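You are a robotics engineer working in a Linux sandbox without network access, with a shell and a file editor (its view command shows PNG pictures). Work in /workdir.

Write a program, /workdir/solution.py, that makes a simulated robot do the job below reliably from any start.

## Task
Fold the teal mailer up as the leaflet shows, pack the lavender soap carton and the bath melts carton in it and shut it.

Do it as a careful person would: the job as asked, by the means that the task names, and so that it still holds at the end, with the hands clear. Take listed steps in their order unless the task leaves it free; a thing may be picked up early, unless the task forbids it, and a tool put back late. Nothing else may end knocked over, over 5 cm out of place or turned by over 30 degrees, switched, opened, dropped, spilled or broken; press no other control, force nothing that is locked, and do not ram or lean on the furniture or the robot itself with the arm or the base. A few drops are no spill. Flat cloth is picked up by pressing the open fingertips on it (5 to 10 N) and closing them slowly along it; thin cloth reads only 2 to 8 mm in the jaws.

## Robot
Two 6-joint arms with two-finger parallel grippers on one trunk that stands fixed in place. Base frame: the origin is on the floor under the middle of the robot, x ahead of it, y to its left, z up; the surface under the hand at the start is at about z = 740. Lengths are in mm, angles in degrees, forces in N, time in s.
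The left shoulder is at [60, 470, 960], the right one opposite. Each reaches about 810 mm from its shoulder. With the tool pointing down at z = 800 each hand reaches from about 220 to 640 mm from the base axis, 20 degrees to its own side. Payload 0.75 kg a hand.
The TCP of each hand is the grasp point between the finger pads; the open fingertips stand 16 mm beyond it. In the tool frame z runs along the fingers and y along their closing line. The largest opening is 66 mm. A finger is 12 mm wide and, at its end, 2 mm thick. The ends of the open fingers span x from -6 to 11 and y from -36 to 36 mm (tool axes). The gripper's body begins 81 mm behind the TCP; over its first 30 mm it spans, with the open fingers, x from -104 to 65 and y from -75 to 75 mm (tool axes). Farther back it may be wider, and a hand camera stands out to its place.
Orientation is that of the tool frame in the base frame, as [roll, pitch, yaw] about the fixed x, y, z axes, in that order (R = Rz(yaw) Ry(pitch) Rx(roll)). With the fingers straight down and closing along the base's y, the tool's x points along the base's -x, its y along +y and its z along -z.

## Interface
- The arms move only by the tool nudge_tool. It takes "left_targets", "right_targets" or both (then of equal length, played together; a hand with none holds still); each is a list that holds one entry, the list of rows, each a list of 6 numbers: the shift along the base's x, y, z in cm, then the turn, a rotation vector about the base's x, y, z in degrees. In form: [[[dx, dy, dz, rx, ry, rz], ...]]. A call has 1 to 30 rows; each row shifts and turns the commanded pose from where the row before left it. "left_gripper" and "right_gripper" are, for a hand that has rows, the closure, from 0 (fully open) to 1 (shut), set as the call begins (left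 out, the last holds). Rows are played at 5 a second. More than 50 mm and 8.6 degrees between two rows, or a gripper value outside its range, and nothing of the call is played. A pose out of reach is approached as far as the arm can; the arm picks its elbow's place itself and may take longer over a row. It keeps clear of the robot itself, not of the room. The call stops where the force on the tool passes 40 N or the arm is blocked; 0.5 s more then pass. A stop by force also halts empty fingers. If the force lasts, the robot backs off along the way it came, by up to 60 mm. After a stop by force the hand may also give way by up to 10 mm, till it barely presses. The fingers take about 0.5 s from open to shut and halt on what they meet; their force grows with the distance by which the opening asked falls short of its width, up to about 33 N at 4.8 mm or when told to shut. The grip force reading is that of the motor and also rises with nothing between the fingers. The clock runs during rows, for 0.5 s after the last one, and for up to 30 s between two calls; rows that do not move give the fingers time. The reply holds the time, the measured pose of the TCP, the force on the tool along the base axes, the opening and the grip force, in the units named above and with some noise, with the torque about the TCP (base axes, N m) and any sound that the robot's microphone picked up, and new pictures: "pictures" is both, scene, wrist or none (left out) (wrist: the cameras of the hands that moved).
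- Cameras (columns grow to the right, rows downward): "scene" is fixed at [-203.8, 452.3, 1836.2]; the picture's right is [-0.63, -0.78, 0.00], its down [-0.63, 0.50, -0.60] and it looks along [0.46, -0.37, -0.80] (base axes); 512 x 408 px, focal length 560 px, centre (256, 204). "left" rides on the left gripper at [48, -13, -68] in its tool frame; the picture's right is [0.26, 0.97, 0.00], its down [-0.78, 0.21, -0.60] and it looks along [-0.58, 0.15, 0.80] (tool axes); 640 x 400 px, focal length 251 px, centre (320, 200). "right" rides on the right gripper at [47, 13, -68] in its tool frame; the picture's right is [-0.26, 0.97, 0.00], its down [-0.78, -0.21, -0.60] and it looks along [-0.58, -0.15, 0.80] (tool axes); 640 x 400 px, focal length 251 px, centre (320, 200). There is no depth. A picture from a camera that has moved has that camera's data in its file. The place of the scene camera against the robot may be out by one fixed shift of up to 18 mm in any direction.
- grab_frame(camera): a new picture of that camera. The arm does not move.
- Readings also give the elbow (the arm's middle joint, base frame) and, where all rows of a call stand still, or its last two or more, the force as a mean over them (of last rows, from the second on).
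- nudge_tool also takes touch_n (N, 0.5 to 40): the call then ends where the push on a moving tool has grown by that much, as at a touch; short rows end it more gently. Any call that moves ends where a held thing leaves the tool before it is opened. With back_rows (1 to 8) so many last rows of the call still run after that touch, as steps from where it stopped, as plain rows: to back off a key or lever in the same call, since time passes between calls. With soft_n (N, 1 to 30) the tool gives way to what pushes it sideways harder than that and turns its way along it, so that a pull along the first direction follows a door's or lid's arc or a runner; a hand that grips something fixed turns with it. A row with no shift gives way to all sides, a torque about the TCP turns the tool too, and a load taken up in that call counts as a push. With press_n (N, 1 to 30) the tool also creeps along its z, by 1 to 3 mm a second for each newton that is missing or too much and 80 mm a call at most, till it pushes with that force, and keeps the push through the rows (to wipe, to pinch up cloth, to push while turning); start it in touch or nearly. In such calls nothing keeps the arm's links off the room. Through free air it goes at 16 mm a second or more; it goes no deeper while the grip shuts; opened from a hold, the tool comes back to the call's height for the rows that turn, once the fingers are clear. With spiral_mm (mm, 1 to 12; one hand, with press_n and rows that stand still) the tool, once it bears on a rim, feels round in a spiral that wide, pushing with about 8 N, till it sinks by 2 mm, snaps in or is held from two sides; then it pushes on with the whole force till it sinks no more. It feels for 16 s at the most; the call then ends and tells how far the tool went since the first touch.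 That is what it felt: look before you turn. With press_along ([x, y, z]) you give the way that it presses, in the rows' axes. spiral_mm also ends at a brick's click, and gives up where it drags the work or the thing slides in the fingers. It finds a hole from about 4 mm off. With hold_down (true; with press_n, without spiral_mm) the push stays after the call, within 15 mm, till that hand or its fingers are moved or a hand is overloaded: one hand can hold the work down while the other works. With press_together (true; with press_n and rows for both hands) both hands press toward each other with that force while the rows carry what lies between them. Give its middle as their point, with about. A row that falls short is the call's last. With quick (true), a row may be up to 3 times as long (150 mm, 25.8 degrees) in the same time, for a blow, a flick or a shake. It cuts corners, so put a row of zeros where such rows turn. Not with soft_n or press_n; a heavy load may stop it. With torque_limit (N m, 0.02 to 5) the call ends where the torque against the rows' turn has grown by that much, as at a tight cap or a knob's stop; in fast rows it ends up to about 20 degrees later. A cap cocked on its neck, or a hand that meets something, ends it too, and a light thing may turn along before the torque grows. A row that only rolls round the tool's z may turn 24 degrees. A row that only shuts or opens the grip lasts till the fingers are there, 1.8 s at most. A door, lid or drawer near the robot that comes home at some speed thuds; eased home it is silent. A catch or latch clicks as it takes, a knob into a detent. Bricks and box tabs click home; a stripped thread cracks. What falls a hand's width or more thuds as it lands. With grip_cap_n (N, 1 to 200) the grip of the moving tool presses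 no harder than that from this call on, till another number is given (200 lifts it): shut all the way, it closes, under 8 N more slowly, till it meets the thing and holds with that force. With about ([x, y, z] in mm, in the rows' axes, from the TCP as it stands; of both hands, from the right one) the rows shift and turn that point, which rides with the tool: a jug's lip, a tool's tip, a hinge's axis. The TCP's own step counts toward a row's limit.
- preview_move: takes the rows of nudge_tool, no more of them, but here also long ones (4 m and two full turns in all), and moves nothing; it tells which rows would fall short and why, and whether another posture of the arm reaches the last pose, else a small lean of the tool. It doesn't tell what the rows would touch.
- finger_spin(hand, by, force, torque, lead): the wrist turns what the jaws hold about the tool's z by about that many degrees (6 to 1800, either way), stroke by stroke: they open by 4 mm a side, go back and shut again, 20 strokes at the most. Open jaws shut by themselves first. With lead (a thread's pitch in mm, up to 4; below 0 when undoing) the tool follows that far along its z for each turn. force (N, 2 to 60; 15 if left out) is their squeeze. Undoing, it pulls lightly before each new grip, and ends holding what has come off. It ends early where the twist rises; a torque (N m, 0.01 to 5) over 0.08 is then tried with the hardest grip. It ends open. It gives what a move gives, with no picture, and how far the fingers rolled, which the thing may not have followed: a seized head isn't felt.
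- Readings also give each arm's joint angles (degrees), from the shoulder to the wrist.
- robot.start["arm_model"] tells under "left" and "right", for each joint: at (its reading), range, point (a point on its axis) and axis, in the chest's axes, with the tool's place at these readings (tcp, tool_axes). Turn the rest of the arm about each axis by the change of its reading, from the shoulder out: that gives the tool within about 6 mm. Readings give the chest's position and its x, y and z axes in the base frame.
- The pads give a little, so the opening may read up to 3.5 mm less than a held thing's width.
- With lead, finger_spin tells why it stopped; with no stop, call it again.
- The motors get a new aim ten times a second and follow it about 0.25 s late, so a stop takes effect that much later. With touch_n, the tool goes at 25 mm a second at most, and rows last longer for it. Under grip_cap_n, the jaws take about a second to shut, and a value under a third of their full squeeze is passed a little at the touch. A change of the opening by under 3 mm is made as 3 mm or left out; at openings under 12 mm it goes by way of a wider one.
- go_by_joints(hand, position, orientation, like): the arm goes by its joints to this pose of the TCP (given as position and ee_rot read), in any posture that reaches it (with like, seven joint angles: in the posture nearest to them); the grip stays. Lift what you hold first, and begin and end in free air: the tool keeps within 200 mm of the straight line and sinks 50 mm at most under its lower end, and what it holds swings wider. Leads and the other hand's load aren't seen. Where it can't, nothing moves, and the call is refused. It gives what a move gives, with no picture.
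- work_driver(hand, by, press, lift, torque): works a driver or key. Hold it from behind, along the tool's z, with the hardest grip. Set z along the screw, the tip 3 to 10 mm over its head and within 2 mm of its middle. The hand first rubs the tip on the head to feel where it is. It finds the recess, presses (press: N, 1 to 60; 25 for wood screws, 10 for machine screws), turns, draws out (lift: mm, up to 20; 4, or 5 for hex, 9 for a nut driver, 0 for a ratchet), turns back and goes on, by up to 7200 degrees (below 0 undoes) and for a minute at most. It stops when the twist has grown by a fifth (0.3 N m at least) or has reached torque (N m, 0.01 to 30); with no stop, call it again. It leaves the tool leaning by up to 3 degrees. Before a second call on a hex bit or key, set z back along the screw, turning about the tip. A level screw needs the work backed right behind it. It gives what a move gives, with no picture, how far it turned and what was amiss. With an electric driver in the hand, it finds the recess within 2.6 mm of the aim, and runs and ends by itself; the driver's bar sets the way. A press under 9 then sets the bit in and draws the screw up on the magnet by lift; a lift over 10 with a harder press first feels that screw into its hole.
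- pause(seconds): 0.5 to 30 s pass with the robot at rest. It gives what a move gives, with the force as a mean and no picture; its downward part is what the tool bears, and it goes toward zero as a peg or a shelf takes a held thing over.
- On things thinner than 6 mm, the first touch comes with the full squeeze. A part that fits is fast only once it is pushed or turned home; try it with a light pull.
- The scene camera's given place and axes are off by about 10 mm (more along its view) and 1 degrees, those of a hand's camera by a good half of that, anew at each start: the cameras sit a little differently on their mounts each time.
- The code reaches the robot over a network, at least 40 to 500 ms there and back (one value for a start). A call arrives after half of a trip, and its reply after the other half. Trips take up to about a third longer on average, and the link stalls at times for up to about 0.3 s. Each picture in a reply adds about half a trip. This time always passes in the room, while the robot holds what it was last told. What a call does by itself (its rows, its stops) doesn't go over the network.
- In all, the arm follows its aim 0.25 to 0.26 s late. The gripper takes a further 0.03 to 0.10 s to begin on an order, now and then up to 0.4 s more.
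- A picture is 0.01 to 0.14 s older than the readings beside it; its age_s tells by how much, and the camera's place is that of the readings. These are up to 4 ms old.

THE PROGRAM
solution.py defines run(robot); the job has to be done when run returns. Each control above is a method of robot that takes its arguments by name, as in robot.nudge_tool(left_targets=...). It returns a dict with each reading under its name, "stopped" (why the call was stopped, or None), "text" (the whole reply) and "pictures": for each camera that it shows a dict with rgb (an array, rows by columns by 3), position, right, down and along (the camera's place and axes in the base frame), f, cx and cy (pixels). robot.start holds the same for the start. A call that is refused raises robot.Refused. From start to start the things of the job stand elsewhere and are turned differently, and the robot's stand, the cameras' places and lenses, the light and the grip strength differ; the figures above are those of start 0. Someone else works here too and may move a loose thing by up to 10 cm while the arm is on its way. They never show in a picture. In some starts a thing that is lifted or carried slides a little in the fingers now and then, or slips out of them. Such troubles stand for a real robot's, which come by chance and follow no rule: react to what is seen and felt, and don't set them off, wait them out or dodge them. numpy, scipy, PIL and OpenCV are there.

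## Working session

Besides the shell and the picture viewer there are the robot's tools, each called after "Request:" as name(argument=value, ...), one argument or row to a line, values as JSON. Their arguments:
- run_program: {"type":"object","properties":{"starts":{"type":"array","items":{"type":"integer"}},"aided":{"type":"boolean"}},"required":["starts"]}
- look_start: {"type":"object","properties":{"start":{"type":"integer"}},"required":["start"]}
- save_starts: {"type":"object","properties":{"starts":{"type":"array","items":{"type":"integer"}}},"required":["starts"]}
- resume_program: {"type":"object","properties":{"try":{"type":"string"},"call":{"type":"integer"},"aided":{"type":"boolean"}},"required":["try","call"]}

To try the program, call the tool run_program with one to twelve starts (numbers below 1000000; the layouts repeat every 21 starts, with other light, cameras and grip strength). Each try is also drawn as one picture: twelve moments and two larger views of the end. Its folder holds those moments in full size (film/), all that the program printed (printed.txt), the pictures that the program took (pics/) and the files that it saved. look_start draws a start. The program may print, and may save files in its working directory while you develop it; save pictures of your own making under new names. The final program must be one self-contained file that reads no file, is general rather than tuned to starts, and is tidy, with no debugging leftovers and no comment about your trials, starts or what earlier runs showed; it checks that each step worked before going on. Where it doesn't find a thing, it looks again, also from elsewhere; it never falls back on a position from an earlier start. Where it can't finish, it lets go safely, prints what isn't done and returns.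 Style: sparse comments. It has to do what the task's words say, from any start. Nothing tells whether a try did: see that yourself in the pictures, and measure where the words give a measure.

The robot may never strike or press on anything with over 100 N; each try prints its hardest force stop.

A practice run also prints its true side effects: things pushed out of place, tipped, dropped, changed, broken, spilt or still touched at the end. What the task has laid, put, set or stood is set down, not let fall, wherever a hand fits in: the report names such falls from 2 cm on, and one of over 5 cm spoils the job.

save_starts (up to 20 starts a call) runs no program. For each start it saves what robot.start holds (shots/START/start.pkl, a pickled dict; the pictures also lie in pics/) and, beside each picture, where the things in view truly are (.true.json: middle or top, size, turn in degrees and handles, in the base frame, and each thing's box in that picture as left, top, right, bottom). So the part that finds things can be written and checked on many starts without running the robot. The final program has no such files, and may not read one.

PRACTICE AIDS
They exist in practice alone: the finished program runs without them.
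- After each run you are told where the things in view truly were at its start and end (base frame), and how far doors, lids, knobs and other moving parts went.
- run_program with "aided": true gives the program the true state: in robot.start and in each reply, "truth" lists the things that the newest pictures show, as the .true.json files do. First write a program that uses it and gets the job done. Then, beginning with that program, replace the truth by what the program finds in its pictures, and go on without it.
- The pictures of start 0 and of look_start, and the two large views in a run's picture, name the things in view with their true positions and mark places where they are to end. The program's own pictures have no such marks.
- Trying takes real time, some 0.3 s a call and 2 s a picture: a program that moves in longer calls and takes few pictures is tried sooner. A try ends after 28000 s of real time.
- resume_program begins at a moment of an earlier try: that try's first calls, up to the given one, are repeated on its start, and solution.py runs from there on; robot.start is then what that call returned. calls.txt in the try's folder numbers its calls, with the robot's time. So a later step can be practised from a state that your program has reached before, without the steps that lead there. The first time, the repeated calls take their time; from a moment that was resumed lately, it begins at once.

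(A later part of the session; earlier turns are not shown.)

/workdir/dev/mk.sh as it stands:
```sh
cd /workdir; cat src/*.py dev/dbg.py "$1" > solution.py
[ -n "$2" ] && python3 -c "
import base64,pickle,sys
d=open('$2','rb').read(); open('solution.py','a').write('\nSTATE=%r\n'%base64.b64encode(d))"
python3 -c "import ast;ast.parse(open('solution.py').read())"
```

```bash
cd /workdir && sed -n 1,400p src/f_job.py
```

```text
# ---------------------------------------------------------------- the job

NEAR, FAR, WORK = Mailer(315, -25, -115), Mailer(448, -35, -80), Mailer(405, 0, -90)
DECK = vec(185, 845)
RIM = 66.0
LOOKS = np.array([(21, -3, 121, 59, 58, -11), (36, -6, 111, 25, 54, -44), (43, 3, 97, 25, 60, 34)], float)
SURVEY = np.array([(17, 34, 102, 57, 71, 111), (35, 41, 84, 6, 102, -56), (3, 12, 145, 86, 49, -56), (34, 39, 77, 33, 57, -122),
                   (39, 28, 97, 3, 25, 11), (58, 36, 98, -52, 60, -74), (74, -7, 136, -69, 54, -9), LOOKS[0]])
PRIES = (33, 6), (33, 7.5), (35, 5), (35, 9), (None, None)
FLAT = np.r_[50, 50, 20, [0.2] * len(CREASES)]


def other(hand):
    return HANDS[hand == 'left']


class Job:
    def __init__(self, robot):
        self.robot, self.body = robot, Body(robot)
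        self.arms = self.body.arms
        self.sight, self.box = Sight(self.arms), None
        self.goods = Carton('lavender soap carton', (52, 76, 19), lavender), Carton('bath melts carton', (46, 70, 18), yellow)
        self.cartons, self.task, self.floor = {}, None, np.zeros(3)

    def view(self, camera):
        reply = self.robot.grab_frame(camera=camera)
        return self.sight.view(reply['pictures'][camera], self.arms.get(camera))

    def look(self, posture):
        """Pictures from all cameras, with each hand that is free in that posture."""
        for hand, arm in self.arms.items():
            if not arm.push.any() and (arm.adrift or np.abs(arm.aim - posture).max() > 1):
                self.travel(hand, Way(q=posture), 66)
        return [self.view(camera) for camera in (*HANDS, 'scene')]

    def survey(self):
        """Look at the flat blank from many sides, which tells where it is and how the arms and cameras err."""
        views = []
        for hand in HANDS:
            self.body.sync(hand, LOOKS[0])
        for k, q in enumerate(SURVEY):
            self.body.move(step=45, turn=12, grip=dict.fromkeys(HANDS, 66), **dict.fromkeys(HANDS, [Way(q=q), Way(q=q), Way()]))
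            views += [self.view(camera) for camera in (*HANDS, 'scene')[:2 + k % 2]]
        for box in search(views, Mailer(0, 0, 0), range(170, 540, 20), range(-300, 301, 20), range(-180, 180, 10))[:3]:
            self.sight.forget(views)
            box = self.sight.fit(box, FLAT, views, reaches=(40, 30, 25, 20, 15, 10, 7, 5, 3, 2, 2, 2), learn=True)[0]
            log('survey', box.state()[:3], ints(len(v.gap) for v in views), ints(100 * v.misfit(box) for v in views))
            if max(view.misfit(box) for view in views if view.arm) < 0.08:
                self.box = box
                break
        else:
            return
        for carton in self.goods:
            if not carton.find(views, 2.2):
                self.seek(carton)
        self.cartons = dict(zip(HANDS, sorted(self.goods, key=lambda c: -c.y)))

    def seek(self, carton):
        """Look for a carton over both sides of the table."""
        views = []
        for x, y, camera in ((400, 330, -X), (300, 400, -X), (400, 230, X)):
            for hand, arm in self.arms.items():
                if not arm.push.any():
                    self.travel(hand, Way(vec(x, y * SIDE[hand], 980), aim_tool(-Z + 0.3 * X, camera + SIDE[hand] * Y)), 66)
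            views += [self.view(camera) for camera in (*HANDS, 'scene')]
            if carton.find(views, 2.2):
                return
        if not carton.find(views, 8):
            raise Failed(f'the {carton.name} was not found')

    def tool(self, hand, tilt, bearing, camera):
        """Tool axes: leaning by tilt toward the hand's own side (bearing 0), the lid (90) or the robot (-90)."""
        out = -SIDE[hand] * self.box.U
        back = sin(tilt) * (cos(bearing) * out + sin(bearing) * self.box.V) + cos(tilt) * Z
        return aim_tool(-back, cos(camera) * out + sin(camera) * self.box.V)

    def spot(self, hand, u, v, w=0.0, panel='base', folds=()):
        """A point of the mailer, with u counted toward that hand's side."""
        name = panel if panel in PANELS else f'{hand} {panel}'
        folds = {n if n in PANELS else f'{hand} {n}': a for n, a in dict(folds).items()}
        return self.box.folded(folds).at(-SIDE[hand] * u, v, w, name)

    def go(self, hand, ways, width=None, step=12, squeeze=200):
        """Play one hand's waypoints; if the other holds the mailer down, it braces against their pushes."""
        paths, holder = {hand: ways if isinstance(ways, list) else [ways]}, self.arms[other(hand)]
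        pushes = [way.push * vec(1, 1, 0) for way in paths[hand]]
        if holder.push[2] < -12 and (np.any(pushes) or np.any(holder.push[:2])):
            paths[holder.hand] = [Way(push=holder.push[2] * Z - 0.8 * push) for push in pushes]
        self.body.move(step=step, grip=None if width is None else {hand: width}, squeeze=squeeze, **paths)

    def wait(self, seconds):
        self.body.take(self.robot.pause(seconds=seconds))

    def room(self, hand, postures):
        """How clear the hand is of the mailer, the other hand, the table and the deck in each posture."""
        balls = [self.arms[hand].balls(q) for q in postures]
        centres, radii = np.vstack([c for c, _ in balls]), np.concatenate([r for _, r in balls])
        theirs, their_radii = self.arms[other(hand)].balls(self.arms[other(hand)].q)
        free = np.min([centres[:, 2] - TABLE, (np.linalg.norm(centres[:, None] - theirs, axis=2) - their_radii).min(1),
                       np.linalg.norm(np.maximum(centres[:, [0, 2]] - DECK, 0), axis=1), self.box.distance(centres)], axis=0)
        return (free - radii).reshape(len(postures), -1).min(1)

    def travel(self, hand, way, width=None, then=()):
        """Swing through free air to a waypoint, by a detour if the straight way is not clear."""
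        arm, best = self.arms[hand], None
        if arm.adrift:
            arm.bias = np.zeros(6)
            self.body.sync(hand, arm.q)
        ends = arm.aim, arm.posture(way)
        enough = min(20, *(self.room(hand, ends) - 3))
        for back, out, up in ((0, 0, 0), (0, 0, 50), (0, 70, 30), (30, 70, 90), (30, 150, 60), (80, 150, 140)):
            shift = vec(-back, out * SIDE[hand], up)
            stops = [arm.solve(arm.pose(q)[0] + shift, arm.pose(q)[1], q)[0] for q in ends if up] + [ends[1]]
            room = self.room(hand, np.vstack([np.linspace(a, b, 14) for a, b in zip([ends[0]] + stops, stops)])).min()
            if best is None or room > best[0]:
                best = room, stops
            if room >= enough:
                break
        if best[0] < enough:
            log('   tight travel', hand, round(best[0]), round(enough))
        self.body.move(step=45, turn=12, grip=None if width is None else {hand: width},
                       **{hand: [Way(q=q, point=way.point) for q in best[1]] + list(then)})

    def withdraw(self, hand, distance=60, out=0, width=None):
        """Take the hand back along its fingers and up, then out to its side."""
        arm = self.arms[hand]
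        p, R = arm.pose(arm.aim)
        back = p + 8 * Z - distance * R[:, 2]
        self.go(hand, [Way(p + 8 * Z), Way(back), Way(back - out * SIDE[hand] * self.box.U)], width, 25)

    def let_go(self):
        """Whatever was going on: stop pushing, let go and take both hands away."""
        for hand, arm in self.arms.items():
            if self.box is None or (not arm.push.any() and self.room(hand, [arm.q])[0] > 25):
                continue
            if arm.adrift:
                self.body.sync(hand, arm.q)
            self.go(hand, Way(), min(arm.width + 14, 66))
            for distance in (70, 35, 0):
                try:
                    self.withdraw(hand, distance)
                    break
                except Failed:
                    self.body.sync(hand, arm.q)

    def fold(self, hand, crease):
        return self.box.folds[crease if crease in PANELS else f'{hand} {crease}']

    def plant(self, hand, p, force, point=TIP):
        """Set a fingertip down from just above and press; gives the place where it bears."""
        arm = self.arms[hand]
        self.go(hand, Way(p + 7 * Z, point=point), step=8)
        self.body.settle(hand, within=1.5)
        for depth in (0, 2, 4, 6, 8, 11):
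            self.go(hand, [Way(p - depth * Z, point=point), Way(push=-min(force, 6) * Z, point=point)], step=4)
            at = arm.pose(point=point)[0]
            if arm.force[2] > 3.5 and at[2] > p[2] - depth - 0.3:
                break
        else:
            raise Failed(f'the {hand} hand found nothing to press on')
        arm.aim = arm.solve(at, arm.pose(arm.aim)[1], arm.aim, point)[0]
        if force > 6:
            self.go(hand, Way(push=-force * Z, point=point))
        return at

    def hold(self, hand, u, v, tilt, bearing, camera, force=18, height=CARD):
        """Press the mailer to the table with the fingertips."""
        R = self.tool(hand, tilt, bearing, camera)
        p = self.spot(hand, u, v, height)
        self.travel(hand, Way(p + 20 * Z - 85 * R[:, 2], R), 0, [Way(p + 20 * Z)])
        self.plant(hand, p + 2.5 * sin(tilt) * Z, force)

    def drag(self, goal, grips, tools):
        """Slide the mailer to a new place under a fingertip of each hand."""
        start, force = self.box, 9
        for h in HANDS:
            p, R = start.at(*grips[h], CARD), tools[h]
            self.travel(h, Way(p + 20 * Z - 85 * R[:, 2], R), 0, [Way(p + 20 * Z)])
        first = {h: self.plant(h, start.at(*grips[h], CARD + 2.5), force) for h in HANDS}
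        paths = {h: [] for h in HANDS}
        for t in np.linspace(0, 1, 5)[1:]:
            box = Mailer(start.x + (goal.x - start.x) * t, start.y + (goal.y - start.y) * t, start.yaw + wrap(goal.yaw - start.yaw) * t)
            turn = box.R @ start.R.T
            for h, path in paths.items():
                p = box.at(0, 0) + turn @ (first[h] - start.at(0, 0))
                path.append(Way(p, tools[h], force * (0.6 * unit(p - (path[-1].p if path else first[h]) + 1e-6) - Z)))
        self.body.move(step=14, **paths)
        show(self.body, 'dragged', *HANDS)
        self.body.move(**{h: Way(push=-3 * Z) for h in HANDS})
        ends = {h: self.arms[h].pose() for h in HANDS}
        was, now = first['left'] - first['right'], ends['left'][0] - ends['right'][0]
        turn = np.degrees(np.arctan2(cross(was, now)[2], was @ now))
        p = (ends['left'][0] + ends['right'][0]) / 2 + rot(Z, turn) @ (start.at(0, 0) - (first['left'] + first['right']) / 2)
        self.box = Mailer(p[0], p[1], start.yaw + turn, start.folds)
        self.body.move(step=25, **{h: [Way(p + 8 * Z), Way(p + 20 * Z - 85 * R[:, 2])] for h, (p, R) in ends.items()})

    def bring(self, goal):
        """Drag the flat blank toward the goal, as far as one stroke can turn it."""
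        inside = np.argwhere(cv2.distanceTransform((CHART[::8, ::8] >= 0).astype('u1'), cv2.DIST_L2, 5) > 11)[::5, ::-1] * 2.0 - 300
        turn, grips = wrap(goal.yaw - self.box.yaw), {}
        if abs(turn) > 55:
            yaw = self.box.yaw + 55 * np.sign(turn)
            span = inside @ rot(Z, yaw)[:2, :2].T
            goal = Mailer(*(vec(365, 0) - (span.min(0) + span.max(0)) / 2), yaw)
        places = np.array([inside @ box.R[:2, :2].T + (box.x, box.y) for box in (self.box, goal)])
        for h in HANDS:
            best = places.mean(1, keepdims=True) * (0, 0.8) + (370, 140 * SIDE[h])
            grips[h] = inside[(np.sum((places - best) ** 2, 2) + 20 * np.maximum(290 - places[..., 0], 0) ** 2).sum(0).argmin()]
        self.drag(goal, grips, {h: aim_tool(-Z - 0.25 * SIDE[h] * Y, SIDE[h] * Y - X) for h in HANDS})

    def shift(self, goal):
        """Drag the mailer, with its back wall up, by its side flaps."""
        tools = {h: aim_tool(-Z - 0.25 * SIDE[h] * Y + 0.05 * self.box.V, SIDE[h] * (Y - self.box.U)) for h in HANDS}
        self.drag(goal, {h: (-SIDE[h] * 180, -8) for h in HANDS}, tools)

    def slide(self, hand, shift):
        """Take the mailer along under the fingertip that holds it."""
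        arm = self.arms[hand]
        self.go(hand, Way(push=-9 * Z))
        self.go(hand, [Way(push=5 * unit(shift) - 9 * Z), Way(arm.pose(arm.aim)[0] + shift, push=5 * unit(shift) - 9 * Z), Way(push=-3 * Z)], step=16)
        self.box = Mailer(self.box.x + shift[0], self.box.y + shift[1], self.box.yaw, self.box.folds)

    def pry(self, hand, edge, out, pivot, axis, camera, angle, force):
        """Raise a flat panel's edge by friction and ease it back, so that it keeps a bend."""
        arm, holder, width = self.arms[hand], self.arms[other(hand)], 24
        R = aim_tool(-cos(11) * Z - sin(11) * out, camera)
        point, along = finger(R, out, width), np.cross(Z, out)
        inward = along * np.clip(unit(holder.pose()[0] - edge) @ along, -0.15, 0.15) - out
        pivot = pivot * vec(1, 1, 0) + TABLE * Z
        edge = edge * vec(1, 1, 0) + TABLE * Z

        def way(turn, push, back=0):
            p = self.floor + pivot + rot(axis, turn) @ (edge + back * out - pivot)
            return Way(p, rot(axis, 0.85 * turn) @ R, push * rot(axis, 0.7 * turn) @ inward, point)
        self.travel(hand, Way(edge + 6 * out + 45 * Z, R, point=point), width)
        self.floor = Z * (self.plant(hand, edge + 6 * out, 5, point) - edge)[2]
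        self.go(hand, Way(edge + self.floor - out, push=7 * inward - 4 * Z, point=point))
        self.go(hand, Way(push=force * inward - 2 * Z, point=point))
        log('   edge felt', round((arm.pose(point=point)[0] - edge) @ out, 1))
        edge = edge + out * np.clip((arm.pose(point=point)[0] - edge) @ out, -5, 4)
        self.go(hand, [way(angle / 2, force), way(angle, force)], step=5)
        self.wait(4)
        slip = (way(angle, 0).p - arm.pose(point=point)[0]) @ rot(axis, angle) @ out
        show(self.body, f'pried {angle} slip {slip:.1f} floor {self.floor[2]:.1f}', hand)
        eased = [way(0.6 * angle - 3, force), way(0.6 * angle - 3, 0, 3)] if slip < 7 else [way(angle, 0, 3)]
        away = edge + 12 * out + Z * (eased[-1].p - edge + 5)[2]
        self.go(hand, eased + [Way(away, R, point=point)], step=6)
        self.go(hand, Way(away + 10 * out + 50 * Z, point=point), step=25)

    def hook(self, hand, edge, out, R, depth, width=0, point=TIP):
        """Bring a fingertip down before a raised edge; gives the waypoint under that edge."""
        self.travel(hand, Way(edge + 16 * out + 30 * Z, R, point=point), width, [Way(edge + 10 * out + 3.5 * Z, point=point)])
        self.body.settle(hand)
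        show(self.body, 'low', hand)
        return Way(edge - depth * out + 3.5 * Z, point=point)

    def bend(self, hand, panel, u, v, folds, R, force=0.0, gap=1.0):
        """Waypoint with the shut tips against the outside of a panel that is folded so far."""
        p, inward = self.spot(hand, u, v, -gap, panel, folds), self.spot(hand, u, v, 1 - gap, panel, folds)
        steep = max(0.0, (p - inward)[2] - 0.3) * 4 * (panel in ('front', 'lid'))
        return Way(p, R, force * unit(inward - p - steep * Z))

    def crease(self, hand, way, seconds):
        """Push on till the tips have come to the waypoint, and give the crease time to set."""
        arm, force = self.arms[hand], np.linalg.norm(way.push)
        inward = way.push / force
        for _ in range(5):
            short = (way.p - arm.pose()[0]) @ inward
            log('      short', round(short, 1), round(force, 1))
            if short < 1.5:
                break
            force += min(0.3 * short, 1.5)
            self.go(hand, Way(push=force * inward))
        self.wait(seconds)
        show(self.body, f'crease {force:.1f} short {(way.p - arm.pose()[0]) @ inward:.1f}', hand)

    def raise_back(self, hand):
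        self.hold(other(hand), 10, -30, 42, 0, 90)
        self.locate()
        for angle, force in PRIES:
            box, side = self.box, -SIDE[hand] * self.box.U
            if self.spot(hand, 77, 255, 0, 'tuck')[2] > TABLE + 11:
                break
            if angle is None:
                raise Failed('the lid does not come off the table')
            out = cos(20) * box.V + sin(20) * side
            self.pry(hand, self.spot(hand, 102, 215.6), out, box.at(0, 56.3), box.U, side - sin(20) * out, angle, force)
            self.locate({'back': 6})

        R = self.tool(hand, 59, 0, -90)
        point = finger(R, -Z, 66)
        ways = [self.hook(hand, self.spot(hand, 77, 255) + self.floor, side, R, 15, 66, point)]
        for angle in (20, 40, 65, 90, 65, 42):
            R = aim_tool(self.tool(hand, 68, angle / 6, 0)[:, 2], rot(box.U, 0.75 * angle) @ -box.V)
            ways.append(Way(self.spot(hand, 58, 250, -3, 'lid', {'back': angle, 'lid': 7}), R, point=point))
        self.go(hand, ways[:5], step=16)
        self.wait(2)
        show(self.body, '90', hand)
        self.go(hand, ways[5:] + [Way(ways[-1].p + 45 * side + 15 * Z, point=point)], step=22)
        show(self.body, 'rel', hand)
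        self.slide(other(hand), 60 * X)
        self.withdraw(other(hand))

    def crease_back(self, hand):
        def way(angle, u, v, gap, tilt, bearing=0, force=1.5):
            return self.bend(hand, 'lid', u, v, {'back': angle, 'lid': max(v - 120, 0) / 16}, self.tool(hand, tilt, bearing, bearing - 90), force, gap)
        self.hold(other(hand), 150, 10, 43, 8, 90)
        self.locate()
        rest = self.box.folds['back']
        self.go(hand, [way(rest - 8, 125, 250, 10, 70, 0, 0), way(rest - 8, 60, 250, 10, 70, 0, 0)], 0, step=22)
        ways = [way(60, 55, 250, 8, 70), way(78, 55, 245, 6, 68, 15), way(93, 50, 195, 2, 60, 45), way(104, 40, 140, 2, 52, 52, 2),
                way(116, 30, 108, 2, 44, 45, 4), way(135, 25, 105, 2, 33, 35, 5.5), way(153, 25, 104, 2, 22, 30, 11)]
        self.go(hand, ways, step=16)
        self.crease(hand, ways[-1], 6)
        self.go(hand, [Way(w.p, w.R) for w in ways[-2:2:-1]] + [way(74, 50, 150, 3, 56, 55, 0), way(66, 190, 165, 3, 45, 30, 0)], step=22)
        self.withdraw(other(hand))

    def start_front(self, hand):
        """Bend the front crease by holding the front wall down and tipping all the rest up by the tuck flap."""
        self.hold(other(hand), 20, -84, 14, 8, 90)
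        self.locate()
        box, side = self.box, -SIDE[hand] * self.box.U
        up = box.frame('tuck')[1][:, 1]
        p, R = self.spot(hand, 56, 252, CARD / 2, 'tuck'), aim_tool(-cos(28) * side - sin(28) * up, -up)
        pivot = box.at(0, -56.3, CARD / 2)

        def way(angle):
            turn = rot(box.U, angle)
            return Way(pivot + turn @ (p - pivot), turn @ R)
        self.travel(hand, Way(p - 55 * R[:, 2], R), 66, [way(0)])
        self.go(hand, Way(), 0)
        self.wait(0.5)
        show(self.body, f'pinched {self.arms[hand].width}', hand)
        self.go(hand, [way(a) for a in (12, 25, 38, 51)], step=18)
        self.wait(4)
        show(self.body, 'tipped', hand)
        snap(self.body, 'tipped', 'scene', az=250)
        snap(self.body, 'tipped', az=160)
        self.go(hand, [way(38), way(25)], step=18)
        show(self.body, 'eased', hand)
        self.withdraw(other(hand), 70, 60)
        self.go(hand, [way(14), way(0)], step=18)
        show(self.body, 'down', hand)
        self.go(hand, Way(), 66)
        self.go(hand, Way(p - 70 * R[:, 2]), step=20)

    def raise_front(self, hand):
        self.hold(other(hand), 27, -4, 27, -18, 90, 20)
        self.lean(other(hand), 5)
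        self.locate()
        R = self.tool(hand, 42, -90, 0)
        point = finger(R, -Z, 66)
        ways = [self.hook(hand, self.spot(hand, 62, -116, 3), -self.box.V, R, 14, 66, point)]
        ways[0].push = 1.5 * self.box.V
        for angle, v, gap, force in ((35, -105, 7, 3), (55, -101, 3, 3.5), (75, -100, 1, 4.5), (98, -100, 1, 5)):
            ways.append(self.bend(hand, 'front', 62, v, {'front': angle}, R, force, gap))
            ways[-1].point = point
        for w in ways:
            self.go(hand, w, step=9)
            show(self.body, 'carry', hand)
        self.wait(2)
        self.go(hand, [Way(w.p, point=point) for w in ways[-2:1:-1]] + [Way(self.spot(hand, 70, -112, 30), point=point),
                                                                        Way(self.spot(hand, 90, -118, 90), point=point)], step=18)
        self.lean(other(hand), -5)
        self.withdraw(other(hand), 70)

    def crease_front(self, hand):
        def way(angle, tilt, force=0.0, gap=4.0):
            return self.bend(hand, 'front', -28, -100, {'front': angle}, self.tool(hand, tilt, -90, -90), force, gap)
        self.hold(other(hand), 72, 20, 48, 0, 90)
        self.locate()
        first = way(self.box.folds['front'], 36, 0, 22)
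        self.travel(hand, Way(first.p + 55 * Z, first.R), 0, [first])
        ways = [way(70, 36, 3, 8), way(88, 36, 4), way(105, 36, 5), way(122, 37, 6), way(138, 38, 6.5), way(157, 38, 11)]
        for w in ways:
            self.go(hand, w, step=9)
            show(self.body, 'carry', hand)
        self.crease(hand, ways[-1], 6)
        self.go(hand, [Way(w.p, w.R) for w in ways[-2::-1]] + [Way(self.spot(hand, -20, -85, 95)), Way(self.spot(hand, 130, -85, 110))], step=16)
        self.withdraw(other(hand), 90)

    def right_wall(self, hand, wall):
        """Nudge the front or back wall upright again."""
        if wall == 'back':
            R = self.tool(hand, 60, 12, -80)
            ways = [self.bend(hand, 'wing', u, 185, {wall: angle, 'lid': 3, 'wing': 5}, R, force, 4) for u, angle, force in ((175, 66, 0), (112, 66, 0), (112, 100, 1))]
        else:
            R = self.tool(hand, 56, -22, -22)
            ways = [self.bend(hand, wall, u, -100, {wall: angle}, R, force, 4) for u, angle, force in ((150, 62, 0), (78, 62, 0), (78, 102, 2))]
        self.travel(hand, ways[0], 0, ways[1:2])
        self.go(hand, [ways[2], ways[2]], step=14)
        show(self.body, 'nudge', hand)
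        self.go(hand, [ways[1], ways[0]], step=18)

    def hold_floor(self, hand):
        self.hold(hand, 44, -8, 18, -30, 90)

    def lean(self, hand, degrees):
```

```bash
cd /workdir && sed -n 400,760p src/f_job.py
```

```text
    def lean(self, hand, degrees):
        """Rock the holding hand toward the lid, whose wings then stand back from the ears."""
        arm = self.arms[hand]
        self.go(hand, Way(R=rot(self.box.U, -degrees) @ arm.pose(arm.aim)[1], push=arm.push))

    def fold_ear(self, hand, wall):
        s, ear = (1 if wall == 'back' else -1), wall + ' ear'
        first, last = (10, -20) if s > 0 else (-10, 5)

        def way(angle, force=0.0, gap=2.0, u=131):
            bearing = first + (last - first) * np.clip(angle / 110, 0, 1)
            R = self.tool(hand, 50 - angle / 35, bearing, 90 if s > 0 else bearing)
            return self.bend(hand, ear, u, 86 if s > 0 else -73 - min(max(angle - 50, 0) / 4, 12), {ear: angle}, R, force, gap)
        rest = min(self.box.folds[f'{hand} {ear}'], 0)
        self.travel(hand, way(rest, 0, 16, 175), 0, [way(rest, 0, 16)])
        ways = [way(rest, 0, 6), way(5, 1, 5), way(30, 1.5, 5), way(60, 1.5), way(90, 2), way(115, 2), way(138, 2)]
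        self.go(hand, ways)
        self.crease(hand, ways[-1], 6)
        self.go(hand, [way(115), way(90), way(65), Way(self.spot(hand, 175, 15 * s, 75))], step=18)

    def fold_ears(self, hand):
        self.hold_floor(other(hand))
        self.lean(other(hand), 24)
        self.locate()
        for wall in ('back', 'front'):
            if self.fold(hand, wall + ' ear') < 60:
                self.fold_ear(hand, wall)
        self.lean(other(hand), -24)
        self.withdraw(other(hand), 80, 130)

    def wall_tool(self, hand, tilt, lean=None):
        lean = np.interp(tilt, (11, 18, 25, 32), (28, 26, 19, 14)) if lean is None else lean
        return rot(self.box.U, lean) @ self.tool(hand, tilt, 0, -90)

    def raise_side(self, hand):
        for angle, force in PRIES:
            side = -SIDE[hand] * self.box.U
            if self.spot(hand, 225, 0, 0, 'inner')[2] > TABLE + 11:
                break
            if angle is None:
                raise Failed('the side flap does not come off the table')
            self.pry(hand, self.spot(hand, 225, -8), side, self.spot(hand, 156, 0), np.cross(side, Z), self.box.V, angle + 11, force + 0.5)
            self.locate({f'{hand} top': 4, f'{hand} inner': 16})
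        R = self.wall_tool(hand, 60, 0)
        point = finger(R, -Z, 66)
        ways = [self.hook(hand, self.spot(hand, 223, -10) + self.floor, side, R, 38, 66, point)]
        for angle in (8, 25, 45, 65, 86):
            p = self.spot(hand, 178, -10, -1, 'inner', {'outer': angle, 'top': 20, 'inner': 3})
            ways.append(Way(p + self.floor, self.wall_tool(hand, 62 - angle / 4, angle / 5), point=point))
        for w in ways:
            self.go(hand, w, step=14)
            show(self.body, 'up', hand)
        self.wait(1)
        self.go(hand, [ways[-2], ways[-3], Way(ways[-3].p + 12 * side - 10 * Z, point=point),
                       Way(ways[-3].p + 75 * side + 50 * Z, point=point), Way(ways[-3].p + 115 * side + 25 * Z, point=point)], step=25)
        show(self.body, 'let go', hand)

    def roll_wall(self, hand):
        """Roll the side wall over the ears with one finger while the other keeps it upright, then pinch its foot."""
        side = -SIDE[hand] * self.box.U

        def tool(tilt):
            return rot(self.box.U, 7) @ self.tool(hand, tilt, 0, 90)

        def way(outer, turn, u, width, tilt, force=0.0, gap=0.5):
            top = np.clip(turn - 22, 4, 92)
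            w = self.bend(hand, 'inner', u, -10, {'outer': outer, 'top': top, 'inner': turn - top}, tool(tilt), force, gap)
            w.point = finger(w.R, -side, width)
            return w
        self.travel(hand, way(self.box.folds[hand + ' outer'], 20, 208, 44, 8, 0, 32), 44)
        for outer, turn, u, tilt, force, gap in ((45, 20, 208, 10, 0, 14), (68, 22, 205, 15, 1, 5), (88, 22, 190, 21, 1, 2), (90, 24, 173, 21, 2, 1),
                                                 (90, 45, 173, 21, 7, 1), (90, 65, 173, 21, 9, 1), (90, 88, 174, 21, 10, 1)):
            self.go(hand, way(outer, turn, u, 44, tilt, force, gap), step=14)
            snap(self.body, 'up', hand, az=180, el=5); show(self.body, 'over', hand)
        snap(self.body, 'up', hand, az=180, el=5)
        for turn, u, width, tilt, force in ((108, 175, 29, 20, 10), (122, 178, 27, 17, 8), (134, 190, 31, 12, 4), (143, 204, 37, 9, 3), (150, 214, 37, 6, 2)):
            w = way(90, turn, u, width, tilt, force)
            self.go(hand, w, width, step=8)
            show(self.body, f'roll {turn} w{self.arms[hand].width}', hand)
            if turn in (120, 150):
                snap(self.body, str(turn), hand, az=180, el=5)
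        for width, z, tilt in ((28, 12, 2), (18, 10, 0), (9, 10, -1)):
            self.go(hand, Way(self.spot(hand, 94.6 - width / 2, -10, z), tool(tilt)), width)
            show(self.body, f'shut w{self.arms[hand].width}', hand)
        self.go(hand, Way(), 0)
        self.wait(1)
        show(self.body, f'pinched w{self.arms[hand].width}', hand)
        snap(self.body, 'pinched', hand, az=180, el=5)
        self.go(hand, Way(push=-8 * Z))
        self.go(hand, Way(push=-6 * Z), 11)
        show(self.body, f'loose w{self.arms[hand].width}', hand)
        self.go(hand, Way(), 26)
        self.go(hand, [Way(self.spot(hand, 90, -10, 50)), Way(self.spot(hand, 90, -10, 90))], step=16)
        self.go(hand, Way(self.spot(hand, 89, -10, 88), tool(8)), 0)
        self.plant(hand, self.spot(hand, 89, -10, 67), 19)
        show(self.body, f'seated {self.body.clicks}', hand)
        self.withdraw(hand, 60, 110)

    def fold_side(self, hand):
        self.hold_floor(other(hand))
        self.locate()
        for wall in ('front', 'back'):
            if self.fold(hand, wall) < 85 and self.fold(other(hand), 'outer') < 60:
                self.right_wall(hand, wall)
        for _ in range(2):
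            if self.fold(hand, 'outer') < 28:
                self.raise_side(hand)
                self.locate({f'{hand} outer': 43})
        if self.fold(hand, 'outer') < 28:
            raise Failed('the side wall does not stay up')
        self.roll_wall(hand)
        self.withdraw(other(hand), 80, 130)

    def hold_wall(self, hand):
        """Take the side wall between the fingers and hold it down."""
        R = rot(self.box.U, 30) @ self.tool(hand, 0, 0, 90)
        p = self.spot(hand, 89.5, 0, 51)
        self.travel(hand, Way(p - 60 * R[:, 2], R), 40, [Way(p)])
        self.go(hand, Way(), 0)
        self.wait(0.5)
        show(self.body, f'wall {self.arms[hand].width}', hand)
        self.go(hand, Way(push=-15 * Z))

    def leave_wall(self, hand):
        self.go(hand, Way())
        self.go(hand, Way(), 36)
        self.withdraw(hand, 60, 130)

    def fold_tuck(self, hand):
        """Take the tuck flap by its faces from the side and turn it over."""
        side = -SIDE[hand] * self.box.U

        def way(angle, back=0):
            box = self.box.folded({'tuck': angle})
            up = box.frame('tuck')[1][:, 1]
            R = aim_tool(-cos(8) * side - sin(8) * up, up)
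            return Way(box.at(-SIDE[hand] * 54, 265, CARD / 2, 'tuck') - back * R[:, 2], R)
        rest = self.box.folds['tuck']
        self.travel(hand, way(rest, 50), 50, [way(rest)])
        self.go(hand, Way(), 0)
        self.wait(0.5)
        show(self.body, f'pinched {self.arms[hand].width}', hand)
        self.go(hand, [way(a) for a in np.linspace(rest, 128, 7)[1:]])
        self.wait(5)
        snap(self.body, 'tuck', hand, az=200)
        show(self.body, 'turned', hand)
        self.go(hand, [way(a) for a in (110, 92, 74)])
        self.go(hand, Way(), 30)
        self.go(hand, way(74, 100), step=20)

    def fold_wing(self, hand):
        """Push the lid's wing round with one finger and squeeze it against the lid with both."""
        front, side = -self.box.V, -SIDE[hand] * self.box.U

        def way(angle, width, bearing, force=0.0, gap=0.5, u=124):
            R = self.tool(hand, 68, bearing, 180)
            w = self.bend(hand, 'wing', u, 170, {'wing': angle}, R, force, gap)
            w.point = finger(R, front, width)
            return w
        self.travel(hand, way(self.box.folds[hand + ' wing'], 64, 10, 0, 24), 64)
        for angle, bearing, force in ((20, 10, 2.5), (45, 8, 3), (70, 4, 3), (95, 0, 3.5), (120, 0, 5), (135, 0, 6)):
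            self.go(hand, way(angle, 64, bearing, force, u=121))
            show(self.body, 'round', hand)
        snap(self.body, 'round', hand, az=200, el=60)
        for width, u, force in ((31, 53, 4), (21, 48, 2), (12, 46, 0.5)):
            R = self.tool(hand, 68, 0, 180)
            self.go(hand, Way(self.spot(hand, u, 174, width / 2, 'lid'), R, -force * side), width)
            show(self.body, f'squeeze {self.arms[hand].width}', hand)
        self.wait(6)
        snap(self.body, 'squeezed', hand, az=200, el=60)
        self.go(hand, Way(self.spot(hand, 54, 174, 9, 'lid')), 26)
        self.go(hand, Way(self.spot(hand, 70, 176, 11, 'lid')), 34)
        show(self.body, 'half out', hand)
        self.go(hand, [Way(self.spot(hand, 100, 178, 12, 'lid')), Way(self.spot(hand, 170, 190, 13, 'lid'))], step=15)

    def fold_flaps(self, hand):
        self.hold_wall(other(hand))
        self.locate()
        if self.fold(hand, 'tuck') < 55:
            self.fold_tuck(hand)
            self.locate({'tuck': 72})
        if self.fold(hand, 'wing') < 86:
            self.fold_wing(hand)
        self.leave_wall(other(hand))

    def shut(self, hand):
        """Straddle the lid's front edge, which keeps the tuck flap turned in, and bring the lid down."""
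        def way(lid, tuck, width, gap=0.5, force=0.0):
            R = rot(self.box.U, 0.42 * lid) @ self.tool(hand, 36 - 0.25 * lid, 0, 0)
            w = self.bend(hand, 'tuck', -6, 256, {'lid': lid, 'tuck': tuck}, R, 0, gap)
            return Way(w.p, R, -force * self.box.folded({'lid': lid}).frame('lid')[1][:, 1], finger(R, -self.box.V, width))
        self.hold(other(hand), 90, -4, 48, 0, 90, 20, RIM)
        self.locate()
        show(self.body, 'held', other(hand))
        lid, tuck = self.box.folds['lid'], self.box.folds['tuck']
        self.travel(hand, way(lid, tuck, 46, 22), 46)
        for a, t, width, force in ((lid, tuck, 46, 1), (lid, 98, 40, 4), (lid + 5, 114, 31, 6), (20, 116, 28, 6), (35, 116, 27, 6), (50, 116, 27, 6),
                                   (58, 116, 27, 6), (64, 116, 27, 5), (68, 114, 28, 4)):
            self.go(hand, way(a, t, width, 0.5, force), width)
            show(self.body, f'shut {a:.0f} w{self.arms[hand].width}', hand)
            if a in (20, 68):
                snap(self.body, 'shut', hand, az=270, el=10)
        R = rot(self.box.U, -4) @ self.tool(hand, 20, 0, 0)
        for a, width in ((72, 36), (80, 48), (90, 48)):
            point = finger(R, self.box.V, width)
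            self.go(hand, Way(self.spot(hand, -6, 207, 0, 'lid', {'lid': a}), R, -3 * Z, point), width)
            show(self.body, 'down', hand)
        for f in (7, 10, 14):
            self.go(hand, Way(push=-f * Z, point=point))
            show(self.body, 'press', hand)
        snap(self.body, 'pressed', hand, az=270, el=10)
        self.withdraw(hand, 60, 150)
        self.withdraw(other(hand), 60, 80)

    def pick(self, hand, carton, plan):
        """Look at the carton from just above it and grip it. The plan gives the grasp for where it then lies."""
        arm, grasp = self.arms[hand], plan()
        for _ in range(5):
            self.travel(hand, Way(grasp.p - 80 * grasp.R[:, 2], grasp.R), 66)
            self.body.settle(hand, within=2)
            if not carton.find([self.view(hand)], 2.2) and not carton.find([self.view('scene')], 2.2):
                self.seek(carton)
                self.travel(hand, Way(q=LOOKS[0]))
            grasp, (p, R) = plan(), arm.pose()
            log('   carton', vec(carton.x, carton.y, carton.yaw), grasp.p - p - 80 * R[:, 2])
            if np.linalg.norm(grasp.p - p - 80 * R[:, 2]) > 20 or np.linalg.norm(log_rot(grasp.R @ R.T)) > 0.3:
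                continue
            self.go(hand, Way(grasp.p + 28 * Z, grasp.R))
            self.body.settle(hand)
            self.go(hand, grasp, step=10)
            self.go(hand, Way(), 0, squeeze=9)
            self.wait(0.7)
            show(self.body, f'gripped {arm.width}', hand)
            if self.holds(hand, carton):
                return grasp
            self.go(hand, Way(), 66)
            self.go(hand, Way(grasp.p + 60 * Z))
        raise Failed(f'the {carton.name} could not be gripped')

    def holds(self, hand, carton):
        return -5 < self.arms[hand].width - carton.size[0] < 3

    def carry(self, hand, carton, ways, step):
        self.body.move(step=step, turn=10, **{hand: ways})
        if not self.holds(hand, carton):
            raise Failed(f'the {carton.name} slipped out')

    def park(self, hand):
        """Set this hand's carton down at the side, out of the way of the folding."""
        arm, carton = self.arms[hand], self.cartons[hand]
        lift = 25 if self.box.folds['back'] < 10 else 105
        spots = np.array([(350, y * SIDE[hand], TABLE + 6) for y in range(410, 511, 20)])
        goal = Way(spots[np.argmax(np.minimum(self.box.distance(spots), 65))])

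        def plan():
            p, long = vec(carton.x, carton.y, TABLE + 6), rot(Z, carton.yaw)[:, 1]
            home = unit((vec(60, 470 * SIDE[hand], 0) - p) * (1, 1, 0))
            for lean in (0, 0.2, 0.4, 0.6):
                for camera in sorted((long, -long), key=lambda c: -c @ home):
                    R = aim_tool(-Z - lean * (0.6 * long * (home @ long) + 0.4 * home), camera)
                    for yaw in (90 + 40 * SIDE[hand], -90 + 40 * SIDE[hand]):
                        goal.R = rot(Z, yaw - carton.yaw) @ R
                        try:
                            q = np.array([arm.posture(Way(at, axes)) for at, axes in (
                                (p, R), (p - 80 * R[:, 2], R), (p + lift * Z, R), (goal.p, goal.R), (goal.p + lift * Z, goal.R))])
                        except Failed:
                            continue
                        if np.abs(q[:, 5]).max() < 160 and q[:, 1].max() < 65 and q[:, 2].min() > 20:
                            return Way(p, R)
            raise Failed(f'the {carton.name} is out of reach')
        grasp = self.pick(hand, carton, plan)
        self.carry(hand, carton, [Way(grasp.p + 10 * Z), Way(grasp.p + lift * Z)], 15)
        ends = arm.aim, arm.posture(Way(goal.p + lift * Z, goal.R))
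        ways = [Way(grasp.p + (goal.p - grasp.p) * t + lift * Z, arm.pose(ends[0] + (ends[1] - ends[0]) * t)[1]) for t in np.linspace(0, 1, 7)[1:]]
        self.carry(hand, carton, ways + [Way(goal.p + 18 * Z)], 25)
        self.body.settle(hand, within=1.5)
        self.go(hand, Way(goal.p - Z), step=6)
        self.go(hand, Way(), 66)
        self.withdraw(hand, 75)
        if not carton.find([self.view(hand)], 2.2):
            self.seek(carton)

    def pack(self, hand):
        """Lay this hand's carton on the floor of the box, on its own side."""
        carton, side = self.cartons[hand], -SIDE[hand] * self.box.U
        there = rot(self.box.U, 10) @ self.tool(hand, 0, 0, 90)

        def plan():
            R = min((rot(Z, carton.yaw - self.box.yaw + flip) @ there for flip in (0, 180)), key=lambda R: np.linalg.norm(log_rot(R @ there.T)))
            return Way(vec(carton.x, carton.y, TABLE + 6) - 4 * unit(R[:, 0] * vec(1, 1, 0)), R)
        p, goal = self.pick(hand, carton, plan).p, self.spot(hand, 56 - carton.size[0] / 2, -3, CARD + 6)
        self.carry(hand, carton, [Way(p + 15 * Z), Way(p + 105 * Z)], 20)
        over = Way(goal + 95 * Z - 20 * self.box.V, there)
        self.carry(hand, carton, [Way(q=self.arms[hand].posture(Way(over.p + 110 * side - 25 * self.box.V, there))), over], 30)
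        self.body.settle(hand)
        show(self.body, 'over', hand)
        self.carry(hand, carton, [Way(goal + 70 * Z - 2 * self.box.V), Way(goal + 22 * Z)], 12)
        self.body.settle(hand, within=1.5)
        self.go(hand, Way(goal), step=6)
        show(self.body, 'down', hand)
        self.go(hand, Way(), carton.size[0] + 7)
        self.go(hand, [Way(goal + 30 * Z), Way(goal + 85 * Z - 15 * self.box.V), Way(goal + 95 * Z - 30 * self.box.V + 140 * side)], step=20)
        carton.inside = True

    def achieve(self, task, step, done, folds={}, tries=3):
        """Try a step until the pictures show it done."""
        self.task, trouble = task, 'it did not work out'
        for _ in range(tries):
            if done():
                break
            try:
                step()
            except (Failed, self.robot.Refused) as error:
                log('TROUBLE', task, repr(error))
                trouble = error
                self.let_go()
            if self.box:
                self.locate(folds)
            show(self.body, '== ' + task)
        if not done():
            raise Failed(trouble)
        checkpoint(self.body, task)

    def achieve_folds(self, task, step, hand, **folds):
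        """The same for creases, each given with the least fold that will do and the fold to expect."""
        folds = {n if n in PANELS else f'{hand} {n}'.replace('_', ' '): limits for n, limits in folds.items()}
        self.achieve(task, lambda: step(hand), lambda: all(self.box.folds[n] > least for n, (least, _) in folds.items()),
                     {n: expected for n, (_, expected) in folds.items()})

    def lies_at(self, goal, within=18):
        return abs(wrap(goal.yaw - self.box.yaw)) < within / 2.2 and np.linalg.norm(self.box.at(0, 0) - goal.at(0, 0)) < within

    def parked(self, hand):
        carton = self.cartons[hand]
        return abs(carton.x - 350) < 25 and carton.y * SIDE[hand] > 390 and abs(wrap(2 * (carton.yaw - 90 - 40 * SIDE[hand]))) < 30

    def packed(self, hand):
        return self.cartons[hand].inside

    def do(self):
        self.achieve('find the mailer and the cartons', self.survey, lambda: self.cartons)
        for hand in HANDS:
            self.achieve(f'move the {self.cartons[hand].name} aside', lambda: self.park(hand), lambda: self.parked(hand))
        self.achieve('slide the blank into reach', lambda: self.bring(NEAR), lambda: self.lies_at(NEAR, 15), tries=9)
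        self.achieve_folds('raise the back wall', self.raise_back, 'right', back=(25, 40))
        self.achieve_folds('bend the front wall', self.start_front, 'right', front=(13, 23))
        self.achieve_folds('crease the back wall', self.crease_back, 'right', back=(78, 88))
        self.achieve('slide the mailer away', lambda: self.shift(FAR), lambda: self.lies_at(FAR))
        self.achieve_folds('raise the front wall', self.raise_front, 'right', front=(38, 52))
        self.achieve_folds('crease the front wall', self.crease_front, 'right', front=(78, 90))
        self.achieve('slide the mailer back', lambda: self.shift(WORK), lambda: self.lies_at(WORK, 12))
        for hand in HANDS:
            self.achieve_folds(f'fold the {hand} ears in', self.fold_ears, hand, back_ear=(60, 82), front_ear=(60, 82))
        for hand in HANDS[::-1]:
            self.achieve_folds(f'roll the {hand} side wall', self.fold_side, hand, outer=(82, 90), top=(70, 90), inner=(70, 90))
        for hand in HANDS:
            self.achieve(f'pack the {self.cartons[hand].name}', lambda: self.pack(hand), lambda: self.packed(hand))
        for hand in HANDS[::-1]:
            self.achieve_folds(f'fold in the tuck flap and the {hand} wing', self.fold_flaps, hand, tuck=(55, 72), wing=(86, 97))
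        self.achieve_folds('shut the lid', self.shut, 'left', lid=(84, 90))
```

```bash
cd /workdir && cat dev/dbg.py dev/b.sh dev/sum.sh dev/load.py; ls dev runs | head -120; ls runs/075_start3 | head -40
```

```text
import pickle, traceback
np.set_printoptions(precision=1,suppress=True,linewidth=200)
LOG=[]
def log(*a):
    open('log.txt','a').write(' '.join(str(x) for x in a)+'\n')
_take=Body.take
KNOWN=('time','stops so far','left_','right_','chest','left joints','right joints')
def take(self,reply):
    _take(self,reply)
    self.n=getattr(self,'n',-1)+1
    self.T={x['name'].replace('teal mailer ',''):x for x in reply.get('truth',[])}
    extra=[l for l in reply['text'].split('\n') if not l.startswith(KNOWN)]
    if extra and "grown" not in reply["text"]: log('   !',self.n,' / '.join(extra)[:260])
    return reply
Body.take=take
_move=Body.move
def move(self,*a,**k):
    _move(self,*a,**k)
    LOG.append({h:dict(q=r.q,aim=r.aim,told=r.told,push=r.push,slack=r.slack,bias=r.bias,F=r.force,T=self.reply[h+'_torque'],moved=h in k) for h,r in self.arms.items()})
Body.move=move
def short(n): return ''.join(w[0] for w in n.split()).upper()
def show(b,tag,*hands):
    ALL=not hands
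    m=b.T.get('teal mailer',{})
    s=' '.join(f"{h[0]}:e{ints(b.arms[h].pose()[0]-b.arms[h].pose(b.arms[h].aim)[0])} F{ints(b.arms[h].force)}" for h in hands)
    log(f"#{b.n} {b.reply['time']:.0f}s {tag} {s} |",ints(m.get('centre',[])[:2]),m.get('yaw'),m.get('tilt') or '',' '.join(f"{short(n)}={x["now"]:.0f}" for n,x in sorted(b.T.items()) if 'now' in x and abs(x['now'])>1.5 and (ALL or abs(x['now']-b.__dict__.setdefault('shown',{}).get(n,0))>1.5)),b.robot.contacts() if type(b.robot).__name__=='Mock' else '')
    b.__dict__.setdefault('shown',{}).update({n:x['now'] for n,x in b.T.items() if 'now' in x and abs(x['now']-b.__dict__.get('shown',{}).get(n,0))>1.5})
def tool(hand,tilt,az,roll):
    """fingers lean by tilt toward the azimuth az (deg, mirrored for left); roll 0: camera side faces back to the shoulder"""
    s=SIDE[hand]
    return rot(Z,-s*az)@rot(Y,-tilt)@rot(Z,s*roll)@np.diag([-1.,1,-1])
def run(robot):
    try: main(robot)
    except SystemExit: pass
    except Exception as e:
        log('EXC',repr(e),*[f'{f.name}:{f.lineno}' for f in traceback.extract_tb(e.__traceback__)][1:])
        if type(robot).__name__=='Mock': robot.draw('fail',az=270); robot.draw('fail',az=180)
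    pickle.dump(LOG,open('moves.pkl','wb'))
CAL15={'left':([-0.3,-0.1,0.1,1.4,-1.2,-0.2],[-2.8,1.5,-0.7]),'right':([0.9,-0.1,0,-2.9,-0.7,2.1],[-2.9,2.7,-0.3])}
def peek(b,*cams):
    for c in cams: r=b.robot.grab_frame(camera=c); b.n+=1; b.T.update({x['name'].replace('teal mailer ',''):x for x in r.get('truth',[])})
def truth_frame(b):
    m=b.T['teal mailer']; c=vec(m['centre'][0],m['centre'][1],TABLE); R=rot(Z,m['yaw'])
    return (lambda u,v,w=0:c+R@vec(u,v,w)),R
import base64
def checkpoint(b,name,**v):
    x=b.job.box; v['box']=x.x,x.y,x.yaw,x.folds
    pickle.dump(dict(t=b.reply['time'],n=b.n,arms={h:a.__dict__ for h,a in b.arms.items()},v=v),open(name+'.ck','wb')); log('CHECKPOINT',name,b.n,b.reply['time'])
def restore(robot):
    d=pickle.loads(base64.b64decode(STATE)); b=Body(robot); b.n=d['n']
    for h in HANDS: b.arms[h].__dict__.update(d['arms'][h])
    return b,d['v']
def touch(b,h,p,point=TIP,f=4):
    a=b.arms[h]
    b.move(**{h:Way(p+12*Z,point=point)},step=8); b.settle(h,within=1)
    b.move(**{h:Way(p+5*Z,point=point)},step=3)
    f0=a.force[2]; z=a.pose(point=point)[0][2]; out=[]
    for k in np.arange(3.5,-12,-1.5):
        b.move(**{h:Way(p+k*Z,point=point)})
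        z1=a.pose(point=point)[0][2]; out.append(f'{k:.0f}:{z1-p[2]:.1f}/{a.force[2]-f0:.0f}')
        if a.force[2]-f0>f and z-z1<.75: break
        z=z1
    log('touch',h,*out,a.pose(point=point)[0]-p)
    return a.pose(point=point)[0]
NAMES_={'front':'front wall','back':'back wall','lid':'lid','tuck':'tuck flap'}
for h in HANDS: NAMES_.update({f'{h} outer':f'{h} outer wall',f'{h} top':f'{h} wall top',f'{h} inner':f'{h} inner wall',f'{h} front ear':f'{h} front ear',f'{h} back ear':f'{h} back ear',f'{h} wing':f'{h} lid wing'})
def truth_box(b):
    m=b.T['teal mailer']
    return Mailer(m['centre'][0],m['centre'][1],m['yaw'],{k:b.T[n]['now'] for k,n in NAMES_.items() if n in b.T})

def ints(v): return ','.join(str(int(round(x))) for x in v)
def snap(b,tag='',*cams,**k):
    if type(b.robot).__name__=='Mock': b.robot.draw(tag,**k)
    else: peek(b,*cams)
def begin(robot):
    b=Body(robot)
    for h in HANDS:
        a=b.arms[h]; a.offset,a.shift=map(np.array,CAL15[h])
        b.sync(h,a.solve(vec(340,250*SIDE[h],900),tool(h,10,60,0),vec(40,10,100,0,60,0))[0])
    peek(b,'scene'); return b
def wait(b,t): b.take(b.robot.pause(seconds=t))
SHOTS=[]; COUNT={'left':0,'right':0,'scene':0}
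def view(self,camera):
    r=self.robot.grab_frame(camera=camera); b=self.body; b.n+=1; COUNT[camera]+=1
    b.T.update({x['name'].replace('teal mailer ',''):x for x in r.get('truth',[])})
    v=self.sight.view(r['pictures'][camera],self.arms.get(camera))
    v.rec=dict(cam=camera,k=COUNT[camera],pic={k:x for k,x in r['pictures'][camera].items() if k!='rgb'},sum=int(r['pictures'][camera]['rgb'].sum()),q=v.arm and v.arm.q,push=v.arm and v.arm.push)
    return v
Job.view=view
def peek(b,*cams):
    for c in cams: b.job.view(c)
def snap(*a,**k): pass
def job(robot):
    j=Job(robot); b=j.body; b.job=j
    if 'STATE' in globals():
        d=pickle.loads(base64.b64decode(STATE)); b.n=d['n']
        for h in HANDS: b.arms[h].__dict__.update({k:x for k,x in d['arms'][h].items() if k not in('offset','shift','mount')})
        j.sight.errors[:]=d['v']['errors']; j.sight.certainty=d['v']['certainty']; j.box=Mailer(*d['v']['box']); j.gauge=d['v']['gauge']
        j.cartons={h:Carton(n,sz,lavender if 'lav' in n else yellow) for h,(n,sz,*_) in d['v']['cartons'].items()}
        for h,c in j.cartons.items(): c.x,c.y,c.yaw,c.inside=d['v']['cartons'][h][2:]
    return j,b
def checkpoint(b,name):
    if b.n==getattr(b,'ckn',None) or (name in globals().get('SKIP',())): return
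    b.ckn=b.n; task=name; name=str(b.n)
    j=b.job; x=j.box; v=dict(box=(x.x,x.y,x.yaw,x.folds),errors=j.sight.errors,certainty=j.sight.certainty,gauge=getattr(j,'gauge',None),cartons={h:(c.name,c.size,c.x,c.y,c.yaw,c.inside) for h,c in j.cartons.items()})
    pickle.dump(dict(t=b.reply['time'],n=b.n,arms={h:a.__dict__ for h,a in b.arms.items()},v=v),open(name+'.ck','wb')); log('CK',name)
    if globals().get('LAST') and LAST in task: raise SystemExit
def set_gauge(j):
    t=truth_box(j.body); j.gauge=(t.at(0,0),j.box.at(0,0),wrap(j.box.yaw-t.yaw)); log('gauge',j.box.state()[:3]-t.state()[:3],j.sight.errors)
def gauged(j):
    t=truth_box(j.body); a,b,d=j.gauge; p=b+rot(Z,d)@(t.at(0,0)-a)
    return Mailer(p[0],p[1],t.yaw+d,{**j.box.folds,**{k:t.folds[k] for k,n in NAMES_.items() if n in j.body.T}})
def locate(self,folds={},moved=None):
    if getattr(self,'gauge',None) is None: set_gauge(self)
    views=self.look(LOOKS[int(abs(self.robot.start['pictures']['scene']['f'])*7+len(SHOTS)//2)%2]); t=gauged(self)
    box,sd=self.sight.fit(t,np.r_[4,4,1.5,[1.5]*16],views,reaches=(6,4,3,2,2))
    SHOTS.append(dict(views=[v.rec for v in views],truth=t.state(),seen=[k for k,n in NAMES_.items() if n in self.body.T],errors=self.sight.errors.copy(),certainty=self.sight.certainty,camera={h:a.camera for h,a in self.arms.items()},last=self.box.state(),tag=self.task,n=self.body.n,folds=folds,moved=moved and moved.state(),T=dict(self.body.T)))
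    pickle.dump(SHOTS,open('shots.pkl','wb'))
    d=box.state()-t.state(); log('   loc',d[:3],'sd',sd[:3],[len(v.gap) for v in views],' '.join(f'{short(n)}{x:+.0f}' for n,x in zip(CREASES,d[3:]) if abs(x)>2.5))
    self.box=Mailer(box.x,box.y,box.yaw,t.folds)
Job.locate=locate

def cheat(j,floor,folds):
    if type(j.robot).__name__=='Mock': j.robot.set_folds(folds)
    return floor

CARTONS={'left':'lavender soap carton','right':'bath melts carton'}
def truth_carton(b,h):
    c=b.T[CARTONS[h]]; return c['centre'][0],c['centre'][1],c['yaw'],(52,76,19) if h=='left' else (46,70,18)

_achieve=Job.achieve
def achieve(self,task,*a,**k):
    if globals().get('FIRST') and not getattr(self,'begun',False):
        if FIRST not in task: return
        self.begun=True
    _achieve(self,task,*a,**k)
Job.achieve=achieve
def main(robot):
    j,b=job(robot); j.do(); log('ALL DONE')
# usage: b.sh FIRST LAST [ck] [extra.py]
cd /workdir; sh dev/mk.sh ${4:-/dev/null} $3; echo "FIRST,LAST='$1','$2'" >> solution.py
cd /workdir; n=$1; shift; for d in runs/${n}_*; do echo "--- $d"; grep -E "${1:-==|TROUBLE|EXC|tight|ALL DONE|   !}" $d/log.txt | cut -c1-${2:-200} | tail -${3:-100}; done
import glob,pickle,sys,json
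for f in sorted(glob.glob('/workdir/src/*.py')): exec(compile(open(f).read(),f,'exec'))
np.set_printoptions(precision=2,suppress=True,linewidth=200)
dev:
b.sh
dbg.py
e10.py
e11.py
e12.py
e13.py
e14.py
e15.py
e16.py
e17.py
e18.py
e19.py
e2.py
e20.py
e21.py
e22.py
e23.py
e24.py
e25.py
e26.py
e27.py
e28.py
e29.py
e3.py
e30.py
e31.py
e32.py
e33.py
e34.py
e35.py
e36.py
e37.py
e38.py
e39.py
e4.py
e40.py
e41.py
e42.py
e5.py
e6.py
e7.py
e8.py
e9.py
flatfit.py
kin.py
last.sh
lib0.py
load.py
mk.sh
mk2.sh
mock.py
mont.py
mv.py
sum.sh
t_cal.py
t_cm.py
t_find.py
t_kind.py
t_look.py
t_sel.py
t_tip.py

runs:
003_start3
004_start3
005_start3
006_start15
006_start3
007_start15
008_start15
009_start15
009_start3
010_start15
011_start15
012_start15
013_start15
014_start15
015_start15
016_start15
017_start15
018_start15
019_start15
020_start15
021_start15
022_start15
023_start15
024_start15
025_start15
026_start15
027_start15
028_start15
029_start15
030_start15
031_start15
032_start15
033_start15
034_start15
035_start15
036_start15
037_start15
038_start15
039_start15
040_start15
041_start15
042_start15
043_start15
044_start15
045_start15
046_start15
047_start15
048_start15
049_start15
050_start15
051_start15
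052_start15
053_start15
054_start15
055_start15
056_start15
102.ck
155.ck
206.ck
234.ck
275.ck
302.ck
331.ck
351.ck
37.ck
379.ck
408.ck
552.ck
58.ck
79.ck
calls.txt
film
film.png
log.txt
moves.pkl
pics
printed.txt
shots.pkl
solution.py
```

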